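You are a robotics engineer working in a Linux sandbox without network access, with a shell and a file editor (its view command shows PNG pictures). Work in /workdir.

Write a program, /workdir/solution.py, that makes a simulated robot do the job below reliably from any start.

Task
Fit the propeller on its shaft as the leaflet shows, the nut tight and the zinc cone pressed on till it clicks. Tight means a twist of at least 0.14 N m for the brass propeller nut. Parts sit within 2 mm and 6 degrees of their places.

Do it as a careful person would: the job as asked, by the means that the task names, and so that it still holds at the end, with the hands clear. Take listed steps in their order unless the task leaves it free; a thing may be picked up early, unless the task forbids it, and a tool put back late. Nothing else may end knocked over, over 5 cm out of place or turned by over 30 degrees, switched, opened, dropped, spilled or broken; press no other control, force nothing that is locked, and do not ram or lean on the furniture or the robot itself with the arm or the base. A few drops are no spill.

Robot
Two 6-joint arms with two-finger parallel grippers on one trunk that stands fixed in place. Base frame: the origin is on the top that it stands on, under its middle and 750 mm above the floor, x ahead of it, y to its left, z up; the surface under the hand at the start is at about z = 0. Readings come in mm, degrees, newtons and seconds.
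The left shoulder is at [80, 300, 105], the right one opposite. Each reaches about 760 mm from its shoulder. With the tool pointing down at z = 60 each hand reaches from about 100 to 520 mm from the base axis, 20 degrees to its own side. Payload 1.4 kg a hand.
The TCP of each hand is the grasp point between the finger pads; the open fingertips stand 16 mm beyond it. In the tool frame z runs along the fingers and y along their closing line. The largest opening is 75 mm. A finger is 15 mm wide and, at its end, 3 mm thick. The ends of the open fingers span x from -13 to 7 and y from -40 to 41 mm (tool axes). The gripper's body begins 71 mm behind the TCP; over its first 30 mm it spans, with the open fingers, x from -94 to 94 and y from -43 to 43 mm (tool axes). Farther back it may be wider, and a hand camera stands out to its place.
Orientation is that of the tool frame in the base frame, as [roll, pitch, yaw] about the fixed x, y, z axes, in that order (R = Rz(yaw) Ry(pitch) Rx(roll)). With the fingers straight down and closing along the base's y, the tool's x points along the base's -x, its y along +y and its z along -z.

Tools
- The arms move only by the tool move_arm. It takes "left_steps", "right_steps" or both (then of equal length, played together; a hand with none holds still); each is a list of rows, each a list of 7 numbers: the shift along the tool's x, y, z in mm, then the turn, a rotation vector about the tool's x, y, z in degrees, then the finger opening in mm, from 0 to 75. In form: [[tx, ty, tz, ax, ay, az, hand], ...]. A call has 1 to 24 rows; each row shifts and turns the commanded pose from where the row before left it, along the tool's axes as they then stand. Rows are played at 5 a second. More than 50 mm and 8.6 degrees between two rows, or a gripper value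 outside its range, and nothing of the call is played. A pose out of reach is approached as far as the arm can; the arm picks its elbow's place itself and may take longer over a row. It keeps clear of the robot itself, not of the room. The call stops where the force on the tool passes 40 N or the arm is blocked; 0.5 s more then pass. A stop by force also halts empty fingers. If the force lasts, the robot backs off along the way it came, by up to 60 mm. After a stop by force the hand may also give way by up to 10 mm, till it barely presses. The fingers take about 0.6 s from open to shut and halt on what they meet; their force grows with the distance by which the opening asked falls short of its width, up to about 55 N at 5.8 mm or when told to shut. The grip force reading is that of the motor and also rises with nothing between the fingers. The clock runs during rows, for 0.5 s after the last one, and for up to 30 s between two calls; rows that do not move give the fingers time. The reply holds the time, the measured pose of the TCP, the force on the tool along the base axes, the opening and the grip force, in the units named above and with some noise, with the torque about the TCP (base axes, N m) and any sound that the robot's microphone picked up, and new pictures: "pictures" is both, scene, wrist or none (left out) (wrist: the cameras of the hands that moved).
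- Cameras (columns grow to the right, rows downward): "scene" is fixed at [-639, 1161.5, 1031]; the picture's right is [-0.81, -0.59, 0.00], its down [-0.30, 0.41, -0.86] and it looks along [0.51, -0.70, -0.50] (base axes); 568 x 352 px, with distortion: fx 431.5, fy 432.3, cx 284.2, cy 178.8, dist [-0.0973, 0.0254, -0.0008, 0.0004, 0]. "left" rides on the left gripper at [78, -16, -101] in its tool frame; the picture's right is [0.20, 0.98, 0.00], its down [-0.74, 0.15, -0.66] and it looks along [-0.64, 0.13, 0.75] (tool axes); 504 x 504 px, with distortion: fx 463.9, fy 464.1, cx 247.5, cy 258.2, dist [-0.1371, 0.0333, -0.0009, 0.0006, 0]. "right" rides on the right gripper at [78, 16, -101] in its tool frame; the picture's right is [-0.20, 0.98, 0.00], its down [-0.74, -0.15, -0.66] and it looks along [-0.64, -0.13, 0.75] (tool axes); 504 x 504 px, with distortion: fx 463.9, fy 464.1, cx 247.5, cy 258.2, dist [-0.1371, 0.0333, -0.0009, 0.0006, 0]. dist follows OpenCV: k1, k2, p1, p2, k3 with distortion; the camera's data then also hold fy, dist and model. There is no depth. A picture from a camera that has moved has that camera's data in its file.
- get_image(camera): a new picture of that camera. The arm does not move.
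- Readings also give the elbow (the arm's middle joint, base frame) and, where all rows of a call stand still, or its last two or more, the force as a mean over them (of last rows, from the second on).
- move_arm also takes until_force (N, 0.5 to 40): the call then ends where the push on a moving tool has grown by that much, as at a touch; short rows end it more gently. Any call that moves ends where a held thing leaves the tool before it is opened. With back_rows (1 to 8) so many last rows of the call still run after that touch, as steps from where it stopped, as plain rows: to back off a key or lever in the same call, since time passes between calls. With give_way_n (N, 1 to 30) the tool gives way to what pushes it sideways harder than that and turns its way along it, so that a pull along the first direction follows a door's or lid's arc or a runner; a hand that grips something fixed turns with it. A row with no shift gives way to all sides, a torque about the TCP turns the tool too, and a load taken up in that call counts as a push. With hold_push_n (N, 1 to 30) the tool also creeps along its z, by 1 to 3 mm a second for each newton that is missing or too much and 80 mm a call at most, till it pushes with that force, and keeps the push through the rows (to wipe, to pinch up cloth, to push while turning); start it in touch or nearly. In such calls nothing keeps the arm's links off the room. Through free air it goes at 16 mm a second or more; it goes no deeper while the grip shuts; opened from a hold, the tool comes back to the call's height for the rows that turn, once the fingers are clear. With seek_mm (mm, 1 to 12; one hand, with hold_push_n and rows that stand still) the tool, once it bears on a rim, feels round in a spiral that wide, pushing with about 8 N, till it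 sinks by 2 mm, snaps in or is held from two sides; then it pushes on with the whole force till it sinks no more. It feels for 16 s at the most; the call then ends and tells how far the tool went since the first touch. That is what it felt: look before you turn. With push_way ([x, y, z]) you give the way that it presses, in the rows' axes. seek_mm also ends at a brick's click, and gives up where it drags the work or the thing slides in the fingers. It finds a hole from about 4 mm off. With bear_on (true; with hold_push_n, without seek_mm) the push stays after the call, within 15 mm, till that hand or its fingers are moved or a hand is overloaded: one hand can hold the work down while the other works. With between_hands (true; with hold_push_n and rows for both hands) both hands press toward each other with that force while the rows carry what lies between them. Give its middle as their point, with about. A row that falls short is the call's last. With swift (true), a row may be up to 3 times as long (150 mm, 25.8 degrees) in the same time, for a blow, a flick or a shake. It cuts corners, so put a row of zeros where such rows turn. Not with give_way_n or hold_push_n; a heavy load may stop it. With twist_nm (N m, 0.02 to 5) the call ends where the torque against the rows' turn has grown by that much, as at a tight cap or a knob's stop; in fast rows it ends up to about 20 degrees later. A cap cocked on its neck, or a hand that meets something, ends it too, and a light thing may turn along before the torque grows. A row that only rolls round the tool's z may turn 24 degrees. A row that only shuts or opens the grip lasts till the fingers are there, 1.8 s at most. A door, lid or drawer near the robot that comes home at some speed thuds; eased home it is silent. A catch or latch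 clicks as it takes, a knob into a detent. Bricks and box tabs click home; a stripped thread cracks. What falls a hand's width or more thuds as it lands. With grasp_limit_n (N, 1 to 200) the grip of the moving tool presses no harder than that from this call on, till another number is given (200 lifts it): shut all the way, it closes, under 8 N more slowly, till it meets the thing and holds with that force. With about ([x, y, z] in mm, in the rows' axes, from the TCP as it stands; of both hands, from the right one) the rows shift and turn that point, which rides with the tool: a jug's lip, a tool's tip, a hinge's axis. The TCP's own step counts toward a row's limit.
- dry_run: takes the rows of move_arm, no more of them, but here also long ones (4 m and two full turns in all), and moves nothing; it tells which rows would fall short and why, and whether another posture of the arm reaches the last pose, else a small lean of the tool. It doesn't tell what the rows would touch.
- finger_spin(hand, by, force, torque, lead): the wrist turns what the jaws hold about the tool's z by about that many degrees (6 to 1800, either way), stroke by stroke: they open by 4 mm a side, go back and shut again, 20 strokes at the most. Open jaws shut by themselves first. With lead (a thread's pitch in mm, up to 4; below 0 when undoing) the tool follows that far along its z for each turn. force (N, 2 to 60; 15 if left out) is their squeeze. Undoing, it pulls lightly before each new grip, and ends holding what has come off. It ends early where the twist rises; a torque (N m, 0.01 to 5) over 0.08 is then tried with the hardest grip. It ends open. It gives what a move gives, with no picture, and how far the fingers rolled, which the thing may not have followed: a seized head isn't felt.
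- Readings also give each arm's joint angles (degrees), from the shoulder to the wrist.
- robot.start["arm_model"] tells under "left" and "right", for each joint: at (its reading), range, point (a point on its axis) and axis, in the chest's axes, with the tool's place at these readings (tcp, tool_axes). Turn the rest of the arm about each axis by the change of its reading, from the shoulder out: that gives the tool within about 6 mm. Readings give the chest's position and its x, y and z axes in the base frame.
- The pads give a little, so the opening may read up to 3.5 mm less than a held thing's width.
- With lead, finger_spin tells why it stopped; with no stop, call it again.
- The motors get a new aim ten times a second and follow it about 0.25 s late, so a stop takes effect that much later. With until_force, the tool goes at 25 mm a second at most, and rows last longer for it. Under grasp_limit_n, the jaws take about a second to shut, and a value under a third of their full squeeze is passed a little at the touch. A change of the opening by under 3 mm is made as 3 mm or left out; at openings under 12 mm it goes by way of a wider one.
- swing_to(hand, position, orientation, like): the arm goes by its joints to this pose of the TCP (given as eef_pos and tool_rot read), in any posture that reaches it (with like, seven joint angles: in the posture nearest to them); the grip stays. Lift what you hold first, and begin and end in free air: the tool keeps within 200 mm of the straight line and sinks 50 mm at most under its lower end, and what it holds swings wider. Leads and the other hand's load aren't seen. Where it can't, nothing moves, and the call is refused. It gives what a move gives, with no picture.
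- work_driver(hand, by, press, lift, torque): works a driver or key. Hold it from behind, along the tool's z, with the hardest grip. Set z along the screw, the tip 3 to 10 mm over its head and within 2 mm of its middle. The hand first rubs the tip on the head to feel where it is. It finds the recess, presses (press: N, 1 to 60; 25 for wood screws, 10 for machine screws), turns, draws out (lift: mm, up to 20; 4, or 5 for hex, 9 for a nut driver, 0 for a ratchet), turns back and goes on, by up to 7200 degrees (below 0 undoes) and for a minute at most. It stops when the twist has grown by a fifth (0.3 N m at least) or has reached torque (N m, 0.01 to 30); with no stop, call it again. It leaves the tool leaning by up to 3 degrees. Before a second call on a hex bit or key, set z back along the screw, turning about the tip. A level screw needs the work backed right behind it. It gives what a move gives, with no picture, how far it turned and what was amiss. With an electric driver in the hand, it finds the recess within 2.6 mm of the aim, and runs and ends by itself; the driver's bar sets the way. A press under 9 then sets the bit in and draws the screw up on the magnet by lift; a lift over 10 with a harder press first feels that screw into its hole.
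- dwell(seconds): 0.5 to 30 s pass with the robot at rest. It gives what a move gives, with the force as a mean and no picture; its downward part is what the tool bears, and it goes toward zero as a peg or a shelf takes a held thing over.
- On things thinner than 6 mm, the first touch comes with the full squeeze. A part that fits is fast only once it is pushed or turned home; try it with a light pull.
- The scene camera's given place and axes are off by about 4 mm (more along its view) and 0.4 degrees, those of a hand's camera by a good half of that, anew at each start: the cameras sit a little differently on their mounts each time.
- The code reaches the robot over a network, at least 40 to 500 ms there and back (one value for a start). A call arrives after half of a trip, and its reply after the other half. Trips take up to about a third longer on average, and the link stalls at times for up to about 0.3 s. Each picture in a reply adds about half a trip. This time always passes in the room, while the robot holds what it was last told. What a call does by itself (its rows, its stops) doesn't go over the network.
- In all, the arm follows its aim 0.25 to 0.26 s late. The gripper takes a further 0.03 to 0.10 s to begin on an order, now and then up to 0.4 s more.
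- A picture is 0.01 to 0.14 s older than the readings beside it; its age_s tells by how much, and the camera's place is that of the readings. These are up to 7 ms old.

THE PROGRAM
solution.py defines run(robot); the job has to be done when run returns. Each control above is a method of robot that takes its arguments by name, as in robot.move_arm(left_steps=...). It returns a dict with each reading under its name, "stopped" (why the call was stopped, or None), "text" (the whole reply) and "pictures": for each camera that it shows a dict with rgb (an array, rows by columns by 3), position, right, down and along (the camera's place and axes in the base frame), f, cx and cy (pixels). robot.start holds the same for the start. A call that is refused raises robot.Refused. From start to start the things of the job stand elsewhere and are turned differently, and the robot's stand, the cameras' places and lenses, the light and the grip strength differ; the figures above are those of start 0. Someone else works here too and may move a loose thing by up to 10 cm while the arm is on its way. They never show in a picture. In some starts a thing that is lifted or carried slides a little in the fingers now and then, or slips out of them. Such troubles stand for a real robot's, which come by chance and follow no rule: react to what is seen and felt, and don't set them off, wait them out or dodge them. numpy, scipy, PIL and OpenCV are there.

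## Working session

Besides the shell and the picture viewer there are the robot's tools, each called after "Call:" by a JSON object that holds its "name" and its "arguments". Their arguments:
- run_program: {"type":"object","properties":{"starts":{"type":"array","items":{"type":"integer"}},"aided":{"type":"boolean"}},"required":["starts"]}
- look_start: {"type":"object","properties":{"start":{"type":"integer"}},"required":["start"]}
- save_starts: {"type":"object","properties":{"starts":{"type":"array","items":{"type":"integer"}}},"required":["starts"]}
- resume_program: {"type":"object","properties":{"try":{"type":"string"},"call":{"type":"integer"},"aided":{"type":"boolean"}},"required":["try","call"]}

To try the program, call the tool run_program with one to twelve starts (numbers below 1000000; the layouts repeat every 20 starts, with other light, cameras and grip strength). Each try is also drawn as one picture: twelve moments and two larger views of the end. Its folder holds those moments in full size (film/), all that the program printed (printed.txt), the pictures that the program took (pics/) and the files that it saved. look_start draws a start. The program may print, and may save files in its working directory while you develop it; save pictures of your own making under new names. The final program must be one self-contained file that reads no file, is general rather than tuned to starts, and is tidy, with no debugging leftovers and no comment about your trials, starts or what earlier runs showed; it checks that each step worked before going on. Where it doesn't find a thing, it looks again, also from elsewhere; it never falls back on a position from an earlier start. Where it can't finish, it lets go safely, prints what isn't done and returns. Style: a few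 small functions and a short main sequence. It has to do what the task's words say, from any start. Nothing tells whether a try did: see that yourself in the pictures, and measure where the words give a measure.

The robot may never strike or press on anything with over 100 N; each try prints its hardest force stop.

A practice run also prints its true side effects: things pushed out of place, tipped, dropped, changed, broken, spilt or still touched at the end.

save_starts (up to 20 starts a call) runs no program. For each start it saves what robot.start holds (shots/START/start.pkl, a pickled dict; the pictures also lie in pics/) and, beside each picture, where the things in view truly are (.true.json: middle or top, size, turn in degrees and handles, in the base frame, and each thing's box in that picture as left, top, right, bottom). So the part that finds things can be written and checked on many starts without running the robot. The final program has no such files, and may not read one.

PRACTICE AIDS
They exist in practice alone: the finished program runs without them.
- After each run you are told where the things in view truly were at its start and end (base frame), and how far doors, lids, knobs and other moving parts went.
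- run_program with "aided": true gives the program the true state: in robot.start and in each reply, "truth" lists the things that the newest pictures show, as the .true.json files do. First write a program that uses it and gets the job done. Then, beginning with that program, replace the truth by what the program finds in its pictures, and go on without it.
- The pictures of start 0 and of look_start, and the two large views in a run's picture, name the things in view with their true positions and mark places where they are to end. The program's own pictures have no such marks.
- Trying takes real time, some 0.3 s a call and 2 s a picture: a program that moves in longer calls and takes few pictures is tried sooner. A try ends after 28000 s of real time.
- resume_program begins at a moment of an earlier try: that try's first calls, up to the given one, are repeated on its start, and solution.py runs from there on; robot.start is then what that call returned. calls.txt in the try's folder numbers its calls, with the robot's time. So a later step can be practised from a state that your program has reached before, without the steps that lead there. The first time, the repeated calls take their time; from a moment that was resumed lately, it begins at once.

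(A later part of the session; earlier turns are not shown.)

```bash
cd /workdir && ls && wc -l src/*.py dev/*.py && cat build.sh && cat src/a_geom.py src/b_view.py
```

```text
__pycache__
build.sh
dev
pics
runs
shots
solution.py
src
start0
  170 src/a_geom.py
  200 src/b_view.py
  126 src/c_arm.py
   87 src/d_plan.py
   69 src/e_find.py
   75 src/f_parts.py
  117 src/g_bench.py
   42 dev/core.py
   31 dev/kin.py
   32 dev/lib0.py
   80 dev/lib1.py
   14 dev/mont.py
   26 dev/ov.py
   24 dev/rec.py
   16 dev/t1.py
   23 dev/t10.py
   14 dev/t2.py
   24 dev/t3.py
   46 dev/t4.py
   36 dev/t5.py
   31 dev/t6.py
   13 dev/t7.py
   34 dev/t8.py
   27 dev/t9.py
   12 dev/u1.py
   23 dev/u2.py
    8 dev/u3.py
   19 dev/u4.py
   10 dev/u4r.py
   22 dev/u5.py
  180 dev/vis.py
   18 dev/x_survey.py
   17 dev/x_survey2.py
 1666 total
#!/bin/bash
# usage: build.sh extra files
cd /workdir; cat src/[a-y]_*.py "$@" > solution.py; python3 -m py_compile solution.py && wc -l solution.py
"""Fits the propeller: washer, propeller, sleeve, spacer, lock washer, nut and cone, in that order.

Lengths are in mm, angles in degrees; a pose is a 4 x 4 matrix in the base frame.
"""
from functools import cached_property

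import cv2
import numpy as np
from numpy.linalg import inv, norm
from scipy.optimize import least_squares
from scipy.spatial.transform import Rotation

RANDOM = np.random.default_rng(1)


class Trouble(Exception):
    """A step did not work."""


# ---------------------------------------------------------------- poses

def pose(shift=(0, 0, 0), turn=(0, 0, 0)):
    """Pose (or array of poses) from a shift and a rotation vector."""
    shift, turn = np.broadcast_arrays(np.asarray(shift, float), np.asarray(turn, float))
    T = np.zeros(shift.shape[:-1] + (4, 4))
    R = Rotation.from_rotvec(np.radians(turn).reshape(-1, 3)).as_matrix()
    T[..., :3, :3] = R.reshape(T.shape[:-2] + (3, 3))
    T[..., :3, 3], T[..., 3, 3] = shift, 1
    return T


def spin(axis, angle):
    return pose(turn=np.multiply.outer(angle, np.eye(3)["xyz".index(axis)]))


def up(height):
    return pose(np.multiply.outer(height, [0, 0, 1]))


def parts_of(T):
    """Shift and rotation vector of a pose, as six numbers."""
    turn = Rotation.from_matrix(T[..., :3, :3].reshape(-1, 3, 3)).as_rotvec(degrees=True)
    return np.concatenate([T[..., :3, 3], turn.reshape(T.shape[:-2] + (3,))], -1)


def apply(T, points):
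    return np.asarray(points, float) @ np.swapaxes(T[..., :3, :3], -1, -2) + T[..., None, :3, 3]


def unit(v):
    return v / (norm(v, axis=-1, keepdims=True) + 1e-12)


def tilt_of(T):
    return np.degrees(np.arccos(np.clip(T[..., 2, 2], -1, 1)))


def grid(*axes):
    return np.stack(np.meshgrid(*axes, indexing="ij"), -1).reshape(-1, len(axes)).astype(float)


def along(corners, step):
    """Points about `step` apart on a broken line, and the line's direction at each."""
    corners = np.asarray(corners, float)
    legs = np.diff(corners, axis=0)
    ends = np.r_[0, np.cumsum(norm(legs, axis=1))]
    count = max(1, round(ends[-1] / step))
    s = (np.arange(count) + .5) * ends[-1] / count
    leg = np.searchsorted(ends, s) - 1
    return corners[leg] + unit(legs)[leg] * (s - ends[leg])[:, None], unit(legs)[leg]


# ---------------------------------------------------------------- shapes

class Body:
    """A round or many-sided solid (or hole) about z, given by (height, radius) pairs and placed by `at`."""

    def __init__(self, profile, sides=0, hole=False, at=np.eye(4), longer=0, step=1.5, drawn=True):
        profile = np.array(profile, float)
        self.z, self.r = profile.T
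        self.sides, self.hole, self.at, self.longer, self.step, self.drawn = sides, hole, at, longer, step, drawn
        self.back = None if np.allclose(at, np.eye(4)) else inv(at)
        self.wall, self.wall_way = along(profile, .2)
        sharp = np.r_[True, np.abs(np.diff(np.arctan2(np.diff(self.r), np.diff(self.z)))) > .45, True]
        lines = [self.loop(z, r) for z, r in profile[sharp] if r > 2]
        if sides:
            lines += list(np.stack([self.loop(z, r)[1:] for z, r in profile], 1))
        self.creases = [along(line, step) for line in lines]

    def loop(self, z, r):
        count = self.sides or 72
        a = (np.arange(count + 1) + .5) * 2 * np.pi / count
        r = r / np.cos(np.pi / count)
        return apply(self.at, np.c_[r * np.cos(a), r * np.sin(a) + self.longer * np.sign(np.sin(a)), 0 * a + z])

    def surface(self, step, inset=0):
        return np.vstack([along(self.loop(z, max(r - inset, .1)), step)[0]
                          for z, r in self.wall[np.linspace(0, len(self.wall) - 1, 2 + int(len(self.wall) / 5 / step), dtype=int)]])

    def gap(self, points):
        """About how far the points lie outside; below zero inside."""
        points = points if self.back is None else apply(self.back, points)
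        x, y, z = np.abs(points[..., 0]), np.abs(points[..., 1]), points[..., 2]
        if self.sides == 4:
            r = np.maximum(x, y - self.longer)
        else:
            r = np.maximum(x, .5 * x + .866 * y) if self.sides else np.sqrt(x * x + y * y)
        return np.maximum(r - np.interp(z, self.z, self.r), np.maximum(self.z[0] - z, z - self.z[-1]))

    def edges(self, eye):
        """Points and directions of the creases and of the outline as seen from `eye`."""
        if self.sides or self.hole:
            return self.creases
        (z, r), (dz, dr), e = self.wall.T, self.wall_way.T, apply(inv(self.at), [eye])[0]
        c = (r + dr / dz * (e[2] - z)) / np.hypot(e[0], e[1])
        z, r, dz, dr, c = (v[np.abs(c) < 1] for v in (z, r, dz, dr, c))
        found = list(self.creases)
        for side in (1, -1):
            a = np.arctan2(e[1], e[0]) + side * np.arccos(c)
            points = np.c_[r * np.cos(a), r * np.sin(a), z]
            ways = unit(np.cross(np.c_[dz * np.cos(a), dz * np.sin(a), -dr], e - points))
            length = np.cumsum(norm(np.diff(points, axis=0, prepend=points[:1]), axis=1))
            kept = np.diff(np.round(length / self.step), prepend=0) > 0
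            found.append((apply(self.at, points[kept]), ways[kept] @ self.at[:3, :3].T))
        return found


def gap_to(model, points):
    gap = np.inf
    for body in model:
        gap = np.maximum(gap, -body.gap(points)) if body.hole else np.minimum(gap, body.gap(points))
    return gap


def outline(model, eye):
    """The edges of a model that can be seen from `eye`, a point in the model's frame."""
    points, ways = (np.vstack(v) for v in zip(*[edge for body in model if body.drawn for edge in body.edges(eye)]))
    sight = points[:, None] + unit(eye - points)[:, None] * np.geomspace(.7, np.ptp(points), 36)[:, None]
    seen = gap_to(model, sight).min(1) > -.2
    return points[seen], ways[seen]


def rod(radius, low, high, sides=0, **options):
    return Body([(low, radius), (high, radius)], sides, **options)


def disc(radius, low, high):
    """A disc whose rims are a little rounded."""
    return Body([(low + .2, radius - .3), (low + 1.1, radius), (high - 1.1, radius), (high - .2, radius - .3)])


def ring(outer, height, inner, chamfer):
    bore = [(0, inner + chamfer), (chamfer, inner), (height - chamfer, inner), (height, inner + chamfer)]
    return [disc(outer, 0, height), Body(bore, hole=True)]


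SHAFT = Body([(47.9, 8), (124, 8), (127.3, 5.9), (158.3, 5.9), (160, 5)])
STAND = [rod(80, 0, 12.1, 4, longer=-10, step=4), Body([(12.1, 40.7), (18.1, 40.7), (22.1, 33.3), (46.4, 29.7)], step=2.5),
         rod(12.2, 46.4, 47.9), SHAFT,
         *[rod(8.8, 12.1, 13.2, at=pose(at), step=3) for at in grid([-63.2, 63.2], [-53, 53], [0])]]
BOARD = [rod(130, 0, 9, 4, longer=-10, step=4)]
PEGS = [rod(radius, 9, height, at=pose([x, y, 0])) for x, y, radius, height in
        ((70, 70, 6, 17), (70, -70, 6, 17), (-30, 70, 10, 22))]
LEAFLET = [rod(141, -3, 0, 4, longer=69, step=6, at=pose([-48, 0, 132.5], [0, -70, 0]))]
DOME = np.sin(np.radians(np.arange(0, 90, 1.5)))
CONE = [Body([(0, 16), *zip(10 + 22 * DOME, 16 * (1 - DOME ** 2) ** .65)]), Body([(0, 7.5), (1.3, 6.2), (18, 6.2)], hole=True)]
NUT = [rod(12.5, 0, 12, 6), rod(6.2, 0, 12, hole=True)]
SLEEVE = [rod(11.55, 0, 45, 4), disc(20, 45, 53), rod(8.5, 0, 45, 4, hole=True), rod(8.5, 44.9, 53, hole=True)]
PROPELLER = [rod(27.6, 10, 56), rod(12.4, 10, 56, 4, hole=True),
             *[rod(38, -1, 1, at=spin("z", a) @ pose([60, 0, 24], [24, 11, 0]), drawn=False) for a in (37, 157, 277)]]


# ---------------------------------------------------------------- pictures

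# Sections of a finger in the tool frame: z, least x, greatest x, inner and outer y beyond half the opening.
FINGER = np.array([[16, -4.9, 6, 0, 2.76], [2.6, -17, 6, 0, 5.16], [-10.9, -29.5, 6, .86, 7.57],
                   [-19.5, -37.2, 6, 1.38, 11], [-47, -62, 6, 3.1, 22.6], [-60, -72, 6, 3.5, 24]])
MOUNTS = {1: pose([78, -16, -100], [-34.35, -27.96, 74.7]), -1: pose([78, 16, -100], [-29.53, -36.25, 96.82])}
BLIND_ROW = 430
# Colours as log(red / green) and log(blue / green).
COLOURS = {"table": [(-.21, .05)], "wood": [(.195, -.37), (.1, -.29), (.27, -.52)],
           "blue": [(-.22, .19), (-.38, .28), (-.11, .16)], "grey": [(-.06, .02), (.02, -.08)],
           "brass": [(.24, -.75), (.07, -.55), (.4, -1.3)], "orange": [(.5, -.38), (.72, -.7), (.85, -1.2)]}


def chroma(rgb):
    logs = np.log(cv2.GaussianBlur(rgb, (0, 0), 1).astype(np.float32) + 6)
    return logs[..., [0, 2]] - logs[..., 1:2]


def colour_cast(rgb):
    """How far a camera's colours are off, going by the table and the boards."""
    offsets = np.vstack([chroma(rgb)[:300:3, ::3].reshape(-1, 2) - COLOURS[name][0] for name in ("table", "wood")])
    casts = grid(*2 * [np.arange(-.15, .151, .01)])
    return max(casts, key=lambda cast: np.exp(-((offsets - cast) ** 2).sum(1) / .03 ** 2).sum())


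def finger_corners(opening):
    """Corners by finger, section and corner."""
    z, far, near, inner, outer = FINGER.T
    corners = np.stack([np.c_[x, y + opening / 2, z] for x, y in
                        ((far, inner), (near, inner), (near, outer), (far, outer))], 1)
    return np.stack([corners, corners * [1, -1, 1]])


def finger_edges(opening, step, sections=len(FINGER)):
    lines = []
    for finger in finger_corners(opening)[:, :sections]:
        lines += [*np.swapaxes(finger, 0, 1), finger[0, [0, 1, 2, 3, 0]]]
    return [np.vstack(v) for v in zip(*[along(line, step) for line in lines])]


class View:
    """A picture from a hand's camera."""

    def __init__(self, picture, arm=None):
        self.rgb, self.arm = picture["rgb"], arm
        self.K = np.array([[picture["f"], 0, picture["cx"]], [0, picture["fy"], picture["cy"]], [0, 0, 1]])
        self.dist = np.array(picture["dist"], float)
        smooth = cv2.GaussianBlur(np.sqrt(self.rgb.astype(np.float32) + 8) * 16, (0, 0), .8)
        self.slopes = [cv2.Sobel(smooth, -1, dx, 1 - dx, scale=1 / 8) for dx in (1, 0)]
        self.free = np.zeros(self.rgb.shape[:2], np.uint8)
        self.free[3:BLIND_ROW, 3:-3] = 1
        self.camera = np.eye(4)
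        if arm:
            self.q = arm.now()
            self.place()
            hue = chroma(self.rgb) - arm.cast.astype(np.float32)
            self.colours = np.argmin([np.min([(hue[..., 0] - r) ** 2 + (hue[..., 1] - b) ** 2 for r, b in shades], 0)
                                      for shades in COLOURS.values()], 0).astype(np.uint8)
            fingers = self.finger_mask(float(arm.read("gripper_width")), arm.hand(self.q))
            self.free &= 1 - cv2.dilate(fingers, np.ones((7, 7)))

    def place(self):
        """Takes up the arm's latest calibration."""
        self.camera = inv(self.arm.hand(self.q) @ self.arm.mount)
        return self.camera

    def mask(self, colour):
        return (self.colours == list(COLOURS).index(colour)).astype(np.float32)

    def eye(self):
        return inv(self.camera)[:3, 3]

    def pixel(self, points):
        p = apply(self.camera, points)
        depth = np.maximum(p[..., 2], 1)
        x, y = p[..., 0] / depth, p[..., 1] / depth
        k1, k2, p1, p2, _ = self.dist
        r2 = np.minimum(x * x + y * y, 1.5)
        scale = 1 + r2 * (k1 + r2 * k2) + 2 * (p1 * y + p2 * x)
        return np.stack([x * scale + p2 * r2, y * scale + p1 * r2], -1) * np.diag(self.K)[:2] + self.K[:2, 2]

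    def ray(self, pixels):
        xy = cv2.undistortPoints(np.array(pixels, float).reshape(-1, 1, 2), self.K, self.dist)[:, 0]
        return unit(np.c_[xy, np.ones(len(xy))] @ self.camera[:3, :3])

    def on_level(self, pixels, height):
        rays = self.ray(pixels)
        return self.eye() + rays * (height - self.eye()[2]) / np.minimum(rays[:, 2:], -.01)

    def at(self, image, pixels):
        """Values of an image at pixels; zero where the view is blocked."""
        column, row = np.moveaxis(np.clip(np.round(pixels), 0, len(image) - 1).astype(int), -1, 0)
        return image[row, column] * self.free[row, column]

    def finger_mask(self, opening, hand):
        mask = np.zeros_like(self.free)
        for finger in finger_corners(opening):
            for section in range(len(finger) - 1):
                cuts = np.linspace(finger[section], finger[section + 1], 4)
                for k in range(3):
                    pixels = self.pixel(apply(hand, cuts[k:k + 2].reshape(-1, 3)))
                    cv2.fillConvexPoly(mask, cv2.convexHull(np.int32(pixels * 16)), 1, 8, 4)
        return mask

    def edge(self, pixels, normals):
        """Contrast across the given normals."""
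        where = pixels.astype(np.float32)
        gx, gy = (cv2.remap(g, where, None, cv2.INTER_CUBIC) for g in self.slopes)
        nx, ny = normals[..., :1], normals[..., 1:]
        contrast = norm(gx * nx + gy * ny, axis=-1) - norm(gx * ny - gy * nx, axis=-1)
        return np.maximum(contrast, 0) * self.at(self.free, pixels)

    @cached_property
    def contrasts(self):
        """How clear an edge there is at or beside each pixel, for eight directions."""
        (gx, gy), angles = self.slopes, np.arange(8) * np.pi / 8
        across = np.array([norm(gx * np.float32(np.cos(a)) + gy * np.float32(np.sin(a)), axis=-1) for a in angles])
        across = np.maximum(across - np.roll(across, 4, 0), 0) * self.free
        return np.array([cv2.dilate(np.uint8(255 * g / (g + 6)), np.ones((2, 2))) for g in across])

    def trace(self, T, points, ways):
        """Pixels of edge points, and the edges' normals in the picture."""
        pixels = self.pixel(apply(T, points))
        way = unit(self.pixel(apply(T, points + .2 * ways)) - pixels)
        return pixels, way[:, ::-1] * [-1, 1]

    def nearest_edges(self, pixels, normals, reach):
        """Distance along each normal to a nearby edge in the picture, and how clear that edge is."""
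        offsets = np.arange(-reach - .5, reach + .6, .5)
        g = self.edge(pixels[:, None] + offsets[:, None] * normals[:, None], normals[:, None])
        mid = g[:, 1:-1]
        merit = (mid >= g[:, :-2]) * (mid > g[:, 2:]) * mid / (mid + 6) * np.exp(-(offsets[1:-1] / reach) ** 2)
        i, j = np.arange(len(g)), merit.argmax(1)
        a, b, c = g[i, j], g[i, j + 1], g[i, j + 2]
        distance = offsets[j + 1] + np.clip(.25 * (a - c) / np.minimum(a - 2 * b + c, -1e-6), -.5, .5)
        return distance, (merit[i, j] > 0) * b * b / (b * b + 16)

    def outline(self, model, T):
        points, ways = outline(model, apply(inv(T), [self.eye()])[0])
        free = self.at(self.free, self.pixel(apply(T, points))) > 0
        return points[free], ways[free]


def align(view, edges, T, prior, sigma, reaches, axes=np.eye(4)):
    """Draws edges onto those of the picture; `sigma` is how far they may leave `prior`, along and about `axes`.

    Gives the pose, the share of the edges that match, and the information matrix.
    """
    points, ways = edges
    scaled = np.kron(np.eye(2), axes[:3, :3].T @ T[:3, :3]) / np.array(sigma, float)[:, None]
    weight = scaled.T @ scaled
    if len(points) < 12:
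        return T, 0., weight
    for reach in reaches:
        pixels, normals = view.trace(T, points, ways)
        distance, clear = view.nearest_edges(pixels, normals, reach)
        moved = view.pixel(apply(T, points + .05 * np.eye(3)[:, None]))
        slope = ((moved - pixels) * normals).sum(-1).T / .05
        J = np.c_[slope, np.radians(np.cross(points, slope))]
        back, step = parts_of(inv(T) @ prior), np.zeros(6)
        for scale in (1, .5, .25, .2):
            w = clear / (1 + ((distance - J @ step) / max(.5, reach * scale)) ** 2) ** 2
            info = J.T @ (J * w[:, None]) + weight
            step = np.linalg.solve(info, J.T @ (w * distance) + weight @ back)
        T = T @ pose(step[:3], step[3:])
    return T, float(np.mean(clear * np.exp(-(distance - J @ step) ** 2))), info


def fit(view, model, T, sigma, reaches=((6, 4, 3), (3, 2, 2)), axes=np.eye(4)):
    prior = T
    for stage in reaches:
        T, score, info = align(view, view.outline(model, T), T, prior, sigma, stage, axes)
    return T, score, info


def snap(view, model, T, radius):
    """Shifts a model across the picture, by up to `radius` mm, to where its edges match best."""
    pixels, normals = view.trace(T, *view.outline(model, T))
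    if len(pixels) < 12:
        return T, 0.
    middle, distance = pixels.mean(0), norm(T[:3, 3] - view.eye())
    shifts = grid(*2 * [np.arange(-10, 11) * radius * view.K[0, 0] / distance / 10])
    column, row = np.clip(np.round(pixels + shifts[:, None]), 0, len(view.rgb) - 1).astype(int).T
    way = np.round(np.arctan2(normals[:, 1], normals[:, 0]) * 8 / np.pi).astype(int) % 8
    scores = view.contrasts[way[:, None], row, column].sum(0) / len(pixels) / 255
    rays = view.ray([middle, middle + shifts[scores.argmax()]])
    return pose(distance * (rays[1] - rays[0])) @ T, scores.max()


def find_mount(picture, sign):
    """The camera's pose on the hand, from where the open fingers show."""
    view, hand = View(picture), inv(MOUNTS[sign])
    points, ways = finger_edges(OPEN, 1.2, sections=4)
    for reaches in ((16, 12, 8), (5, 3, 2, 2)):
        mask, (pixels, normals) = view.finger_mask(OPEN, hand), view.trace(hand, points, ways)
        rim = view.at(mask, pixels + 1.5 * normals) != view.at(mask, pixels - 1.5 * normals)
        hand = align(view, (points[rim], ways[rim]), hand, inv(MOUNTS[sign]), (4, 4, 4, .2, .2, .2), reaches)[0]
    return inv(hand)
```

```bash
cd /workdir && cat src/c_arm.py src/d_plan.py src/e_find.py
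```

```text
# ---------------------------------------------------------------- the arms

UPPER_ARM, FOREARM, WRIST = 264, 252.2, 74
SHOULDER, ELBOW_BEND = (20, 105), 13.75
WRIST_TO_TCP = pose([44, 0, 166.3])
TCP_TO_PADS = pose([2.7, 0, -3.8])
LOWEST, HIGHEST = np.array([[-140, -80, 25, -85, -80, -113], [140, 112, 168, 85, 80, 113]])
JOINT_SPREAD = np.array([1.7, .8, .8, 1.7, 1.7, 2.2])
OPEN = 75


def tool(place, yaw=0, pitch=0):
    """A hand at `place`, its fingers raised by `pitch` from straight down toward the direction `yaw`."""
    return pose(place) @ spin("z", yaw) @ spin("y", 180 - np.asarray(pitch))


def joints_of(T, base):
    """Joint angles for poses of the TCP; NaN where the arm is too short."""
    wrist = (T @ inv(WRIST_TO_TCP))[..., :3, 3] - base
    swing = np.arctan2(wrist[..., 1], wrist[..., 0])
    R = spin("z", -np.degrees(swing)) @ T
    slope = np.arctan2(R[..., 0, 2], R[..., 2, 2]) % (2 * np.pi)
    out = np.hypot(wrist[..., 0], wrist[..., 1]) - SHOULDER[0] - WRIST * np.sin(slope)
    high = wrist[..., 2] - SHOULDER[1] - WRIST * np.cos(slope)
    cos = (out ** 2 + high ** 2 - UPPER_ARM ** 2 - FOREARM ** 2) / (2 * UPPER_ARM * FOREARM)
    bend = np.arccos(np.where(np.abs(cos) <= 1, cos, np.nan))
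    lean = np.arctan2(out, high) - np.arctan2(FOREARM * np.sin(bend), UPPER_ARM + FOREARM * np.cos(bend))
    bend = bend + np.radians(ELBOW_BEND)
    side, roll = -np.arcsin(np.clip(R[..., 1, 2], -1, 1)), np.arctan2(R[..., 1, 0], R[..., 1, 1])
    return np.degrees(np.stack([swing, lean, bend, slope - lean - bend, side, roll], -1))


def links_of(q, base):
    """Frames of the elbow, the forearm's end and the TCP for joint angles."""
    q = np.moveaxis(q, -1, 0)
    shoulder = pose(base) @ spin("z", q[0]) @ pose([SHOULDER[0], 0, SHOULDER[1]])
    elbow = shoulder @ spin("y", q[1]) @ up(UPPER_ARM)
    end = elbow @ spin("y", q[2] - ELBOW_BEND) @ up(FOREARM)
    wrist = end @ spin("y", q[3] + ELBOW_BEND) @ up(WRIST)
    return elbow, end, wrist @ spin("x", q[4]) @ spin("z", q[5]) @ WRIST_TO_TCP


def rows_through(poses, opening):
    return [[*map(float, row), float(opening)] for row in parts_of(inv(poses[:-1]) @ poses[1:])]


class Arm:
    """One arm. Its poses are those of the real fingers: the readings, corrected by the joints' offsets."""

    def __init__(self, robot, side):
        self.robot, self.side, self.reply = robot, side, robot.start
        self.sign = 1 if side == "left" else -1
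        self.base = np.array([60, 300 * self.sign, 0.])
        self.offsets, self.opening = np.zeros(6), OPEN
        self.mount = find_mount(robot.start["pictures"][side], self.sign)
        self.cast = colour_cast(robot.start["pictures"][side]["rgb"])

    def read(self, name):
        return np.array(self.reply[f"{self.side}_{name}"], float)

    def reading(self):
        turn = Rotation.from_euler("xyz", self.read("tool_rot"), degrees=True)
        return pose(self.read("eef_pos"), turn.as_rotvec(degrees=True))

    def joints(self, T):
        return joints_of(T @ inv(TCP_TO_PADS), self.base) - self.offsets

    def hand(self, q):
        return links_of(q + self.offsets, self.base)[2] @ TCP_TO_PADS

    def now(self):
        return joints_of(self.reading(), self.base)

    def pose(self):
        return self.hand(self.now())

    def spare(self, T):
        """Degrees left to the nearest joint limit; below zero out of reach."""
        q = self.joints(T)
        return np.nan_to_num(np.minimum(q - LOWEST, HIGHEST - q).min(-1), nan=-99)

    def play(self, rows, **options):
        for first in range(0, len(rows), 24):
            self.reply = self.robot.move_arm(**{self.side + "_steps": rows[first:first + 24]}, **options)
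            if self.reply["stopped"]:
                return False
        return True

    def follow(self, path, speed=35, **options):
        """Moves along joint angles, `speed` mm a row at most. False if something stopped it."""
        path = np.vstack([self.now(), path])
        steps = parts_of(inv(self.hand(path[:-1])) @ self.hand(path[1:]))
        length = np.r_[0, np.cumsum(np.maximum(norm(steps[:, :3], axis=1) / speed, norm(steps[:, 3:], axis=1) / 7))]
        at = np.linspace(0, length[-1], int(length[-1]) + 2)
        path = np.stack([np.interp(at, length, q) for q in path.T], 1)
        return self.play(rows_through(links_of(path, self.base)[2], self.opening), **options)

    def slide(self, T, speed=20, **options):
        """Moves the fingers in a straight line."""
        here = self.pose()
        way = parts_of(inv(here) @ T) * np.linspace(0, 1, 9)[1:, None]
        path = self.joints(here @ pose(way[:, :3], way[:, 3:]))
        if np.isnan(path).any():
            raise Trouble("a move is out of reach")
        return self.follow(path, speed, **options)

    def miss(self, T):
        error = parts_of(inv(self.pose()) @ T)
        return max(norm(error[:3]), norm(error[3:]))

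    def settle(self, T, within=1., tries=3):
        for _ in range(tries):
            if self.miss(T) > within:
                self.slide(T)

    def fingers(self, opening, **options):
        self.opening = opening
        self.play([[0, 0, 0, 0, 0, 0, float(opening)]], **options)
        return float(self.read("gripper_width"))

    def look(self):
        self.reply = self.robot.move_arm(**{self.side + "_steps": [[0, 0, 0, 0, 0, 0, float(self.opening)]]},
                                         pictures="wrist")
        return View(self.reply["pictures"][self.side], self)


# ---------------------------------------------------------------- keeping clear

class Thing:
    """Something on the bench: how it looks, the room it takes, and its pose once that is known."""

    def __init__(self, name, model, colour=None, solid=None, T=None, margin=0):
        self.name, self.model, self.colour, self.T, self.margin = name, model, colour, T, margin
        self.solid = [body for body in solid or model if not body.hole]
        self.skin = np.vstack([body.surface(max(5, body.r.max() / 4)) for body in self.solid])


def hand_balls(arm, opening):
    """Centres and radii of balls that fill the hand, in the tool frame."""
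    corners = finger_corners(opening)
    cuts = np.concatenate([corners, (corners[:, 1:] + corners[:, :-1]) / 2], 1)
    groups = [(np.linspace(cuts[:, :, [0, 3]], cuts[:, :, [1, 2]], 4).reshape(-1, 3), 0),
              (grid(np.linspace(-92, 8, 7), np.linspace(-56, 56, 8), [-73]), 5),
              (grid([-78, -44, -10], [-42, 0, 42], [-90]), 18),
              (grid([-44], [0], [-120, -145]), 36), (grid([-44], [0], [-170]), 52),
              (apply(arm.mount, grid([-19, 0, 19], [-19, 0, 19], [-21, -2])), 7),
              (np.linspace(arm.mount[:3, 3] - [0, 0, 20], [-5, 0, -150], 5), 9)]
    return np.vstack([g[0] for g in groups]), np.concatenate([np.full(len(c), r) for c, r in groups])


def clearance(centres, radii, things):
    """Least gap between each set of balls and the table or the things; counted up to 30 mm."""
    radii = np.broadcast_to(radii, centres.shape[:-1])
    bottoms = centres[..., 2] - radii
    gaps = np.minimum(bottoms, 30)
    for thing in things:
        if thing.T is not None:
            low = bottoms < apply(thing.T, thing.skin)[:, 2].max() + 30
            gap = gap_to(thing.solid, apply(inv(thing.T), centres[low])) - radii[low] - thing.margin
            gaps[low] = np.minimum(gaps[low], gap)
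    return gaps.min(-1)


def room(arm, q, things, opening=None, load=None):
    """Clearance of the arm at joint angles q; `load` holds points of what it carries."""
    centres, radii = hand_balls(arm, arm.opening if opening is None else opening)
    if load is not None:
        centres, radii = np.vstack([centres, load]), np.r_[radii, np.zeros(len(load))]
    elbow, end, _ = links_of(q, arm.base)
    forearm = np.linspace(elbow[..., :3, 3], end[..., :3, 3], 5, axis=-2)
    return clearance(np.concatenate([apply(arm.hand(q), centres), forearm], -2), np.r_[radii, np.full(5, 42)], things)


def route(arm, goal, things, load=None):
    """A smooth path of joint angles to the goal that keeps clear of things."""
    ends = np.array([arm.now(), arm.joints(goal)])
    straight = np.linspace(*ends, 4)
    length = norm(np.diff(apply(arm.hand(straight), [[0, 0, 0], [80, 0, -100]]), axis=0), axis=-1).sum(0).max()
    t = np.linspace(0, 1, int(length / 16) + 6)[:, None]
    blend = np.c_[(1 - t) ** 3, 3 * t * (1 - t) ** 2, 3 * t * t * (1 - t), t ** 3]
    first, last = room(arm, ends, things, load=load)
    wanted = np.minimum(np.minimum(first + .15 * length * t, last + .15 * length * (1 - t)), 22)[:, 0] - 2
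    best, tries = straight, straight[None]
    for spread in np.geomspace(25, 6, 14):
        lack = np.maximum(wanted - room(arm, blend @ tries, things, load=load), 0)
        k = (lack.max(1) + lack.mean(1) + .02 * norm(tries - straight, axis=(1, 2))).argmin()
        best, worst = tries[k], lack[k].max()
        if worst < 1:
            break
        tries = np.repeat(best[None], 30, 0)
        tries[1:, 1:3] = np.clip(best[1:3] + spread * RANDOM.normal(size=(29, 2, 6)), LOWEST, HIGHEST)
    if worst > 10:
        raise Trouble(f"there is no free way for the {arm.side} hand")
    return blend @ best


def travel(arm, goal, things, load=None):
    return arm.follow(route(arm, goal, things, load))


def viewpoints(arm, target, things, distance, yaw=0, pitch=10, load=None):
    """Hand poses that show the target between the fingers, those nearest to the wish first."""
    wishes = grid(np.arange(-105, 106, 15), np.arange(-20, 46, 5), distance * np.array([.85, 1, 1.2, 1.45, 1.8]))
    bearing = np.degrees(np.arctan2(*(target - arm.base)[1::-1]))
    hands = tool([0, 0, 0], bearing + wishes[:, 0], wishes[:, 1])
    sight = wishes[:, 2:] * unit(np.array([0, -.12, 1]))
    hands[:, :3, 3] = target - apply(hands @ arm.mount, sight[:, None])[:, 0]
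    cost = np.abs(wishes[:, 0] - yaw) / 30 + np.abs(wishes[:, 1] - pitch) / 12 + 6 * np.abs(np.log(wishes[:, 2] / distance))
    hands = hands[np.argsort(cost)]
    hands = hands[arm.spare(hands) > 2][:150]
    return hands[room(arm, arm.joints(hands), things, load=load) > 22]


# ---------------------------------------------------------------- finding the large things

WORK_AREA = np.arange(70, 580, 2.), np.arange(-560, 561, 2.)


def spots(view, colour, size, level):
    """Places at the height `level` where a patch of about that size has the colour, the clearest first."""
    points = grid(*WORK_AREA, [level])
    patch = view.at(view.mask(colour), view.pixel(points)).reshape(len(WORK_AREA[0]), -1)
    merit = cv2.GaussianBlur(patch, (0, 0), size / 6) - cv2.GaussianBlur(patch, (0, 0), size / 3)
    peak = ((merit == cv2.dilate(merit, np.ones((int(size / 3),) * 2))) & (merit > .1)).ravel()
    return points[peak][np.argsort(-merit.ravel()[peak])]


def nudged(T, x):
    """Poses shifted and turned about their own origin, along the base axes."""
    return pose(T[:3, 3] + x[..., :3], x[..., 3:]) @ pose(-T[:3, 3]) @ T


def hunt(views, thing, T, spread):
    """Moves a slab about until it covers its colour in the views and leaves as little of it outside as it can."""
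    slab = thing.model[0]
    rims = [along(slab.loop(slab.z[-1], slab.r[0] + out), 22)[0] for out in (-40, -18, -6, 6, 18, 40)]
    points, signs = np.vstack(rims), np.repeat([1, 1, 1, -1, -1, -1], [len(rim) for rim in rims])
    images = [2 * view.mask(thing.colour) - 1 for view in views]
    tries = RANDOM.normal(size=(1500, 6)) * spread
    for _ in range(9):
        placed = apply(nudged(T, tries), points)
        merit = sum(view.at(image + .6, view.pixel(placed)) @ signs for view, image in zip(views, images))
        best = tries[np.argsort(((tries / spread) ** 2).sum(1) - merit)[:30]]
        tries = RANDOM.multivariate_normal(best.mean(0), 1.5 * np.cov(best.T), 300)
    return nudged(T, best.mean(0))


def sight(view, thing, guesses, trust):
    """A measurement of where a thing stands before the camera, with its weights; None if it doesn't show."""
    fits = [fit(view, thing.model, T, (12, 12, 12, 5, 5, 5), ((14, 10, 8), (6, 4, 3), (3, 2, 2))) for T in guesses]
    T, score, info = max(fits, key=lambda f: f[1], default=(None, 0, None))
    if score > .53:
        spread = inv(info) / trust + np.diag([.6, .6, .6, .15, .15, .15]) ** 2
        return view, thing, view.camera @ T, inv(np.linalg.cholesky(spread))


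def sight_stand(view, stand):
    """Works in a picture whose pose is still some degrees off."""
    guesses = [hunt([view], stand, pose(spot - [0, 0, 12], [0, 0, yaw]), (30, 30, 15, 3, 3, 20))
               for spot in spots(view, stand.colour, 220, 12)[:1] for yaw in range(0, 180, 30)]
    return sight(view, stand, guesses + ([] if stand.T is None else [stand.T]), .25)


def calibrate(arms, sights):
    """Fits the joints' offsets, and the places of the things that lie flat on the table, to the measurements."""
    firsts = {thing: inv(view.camera) @ seen for view, thing, seen, _ in sights[::-1]}

    def misfit(x):
        for arm, offsets in zip(arms, x[:12].reshape(2, 6)):
            arm.offsets = offsets
        for thing, (px, py, yaw) in zip(firsts, x[12:].reshape(-1, 3)):
            thing.T = pose([px, py, 0], [0, 0, yaw])
        errors = [arm.offsets / JOINT_SPREAD for arm in arms]
        for view, thing, seen, weights in sights:
            error = inv(seen) @ view.place() @ thing.T
            errors.append(weights @ parts_of(error if error[0, 0] > 0 else error @ spin("z", 180)))
        return np.concatenate(errors)

    start = np.concatenate([arm.offsets for arm in arms] + [parts_of(T)[[0, 1, 5]] for T in firsts.values()])
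    misfit(least_squares(misfit, start, loss="soft_l1", max_nfev=15).x)
```

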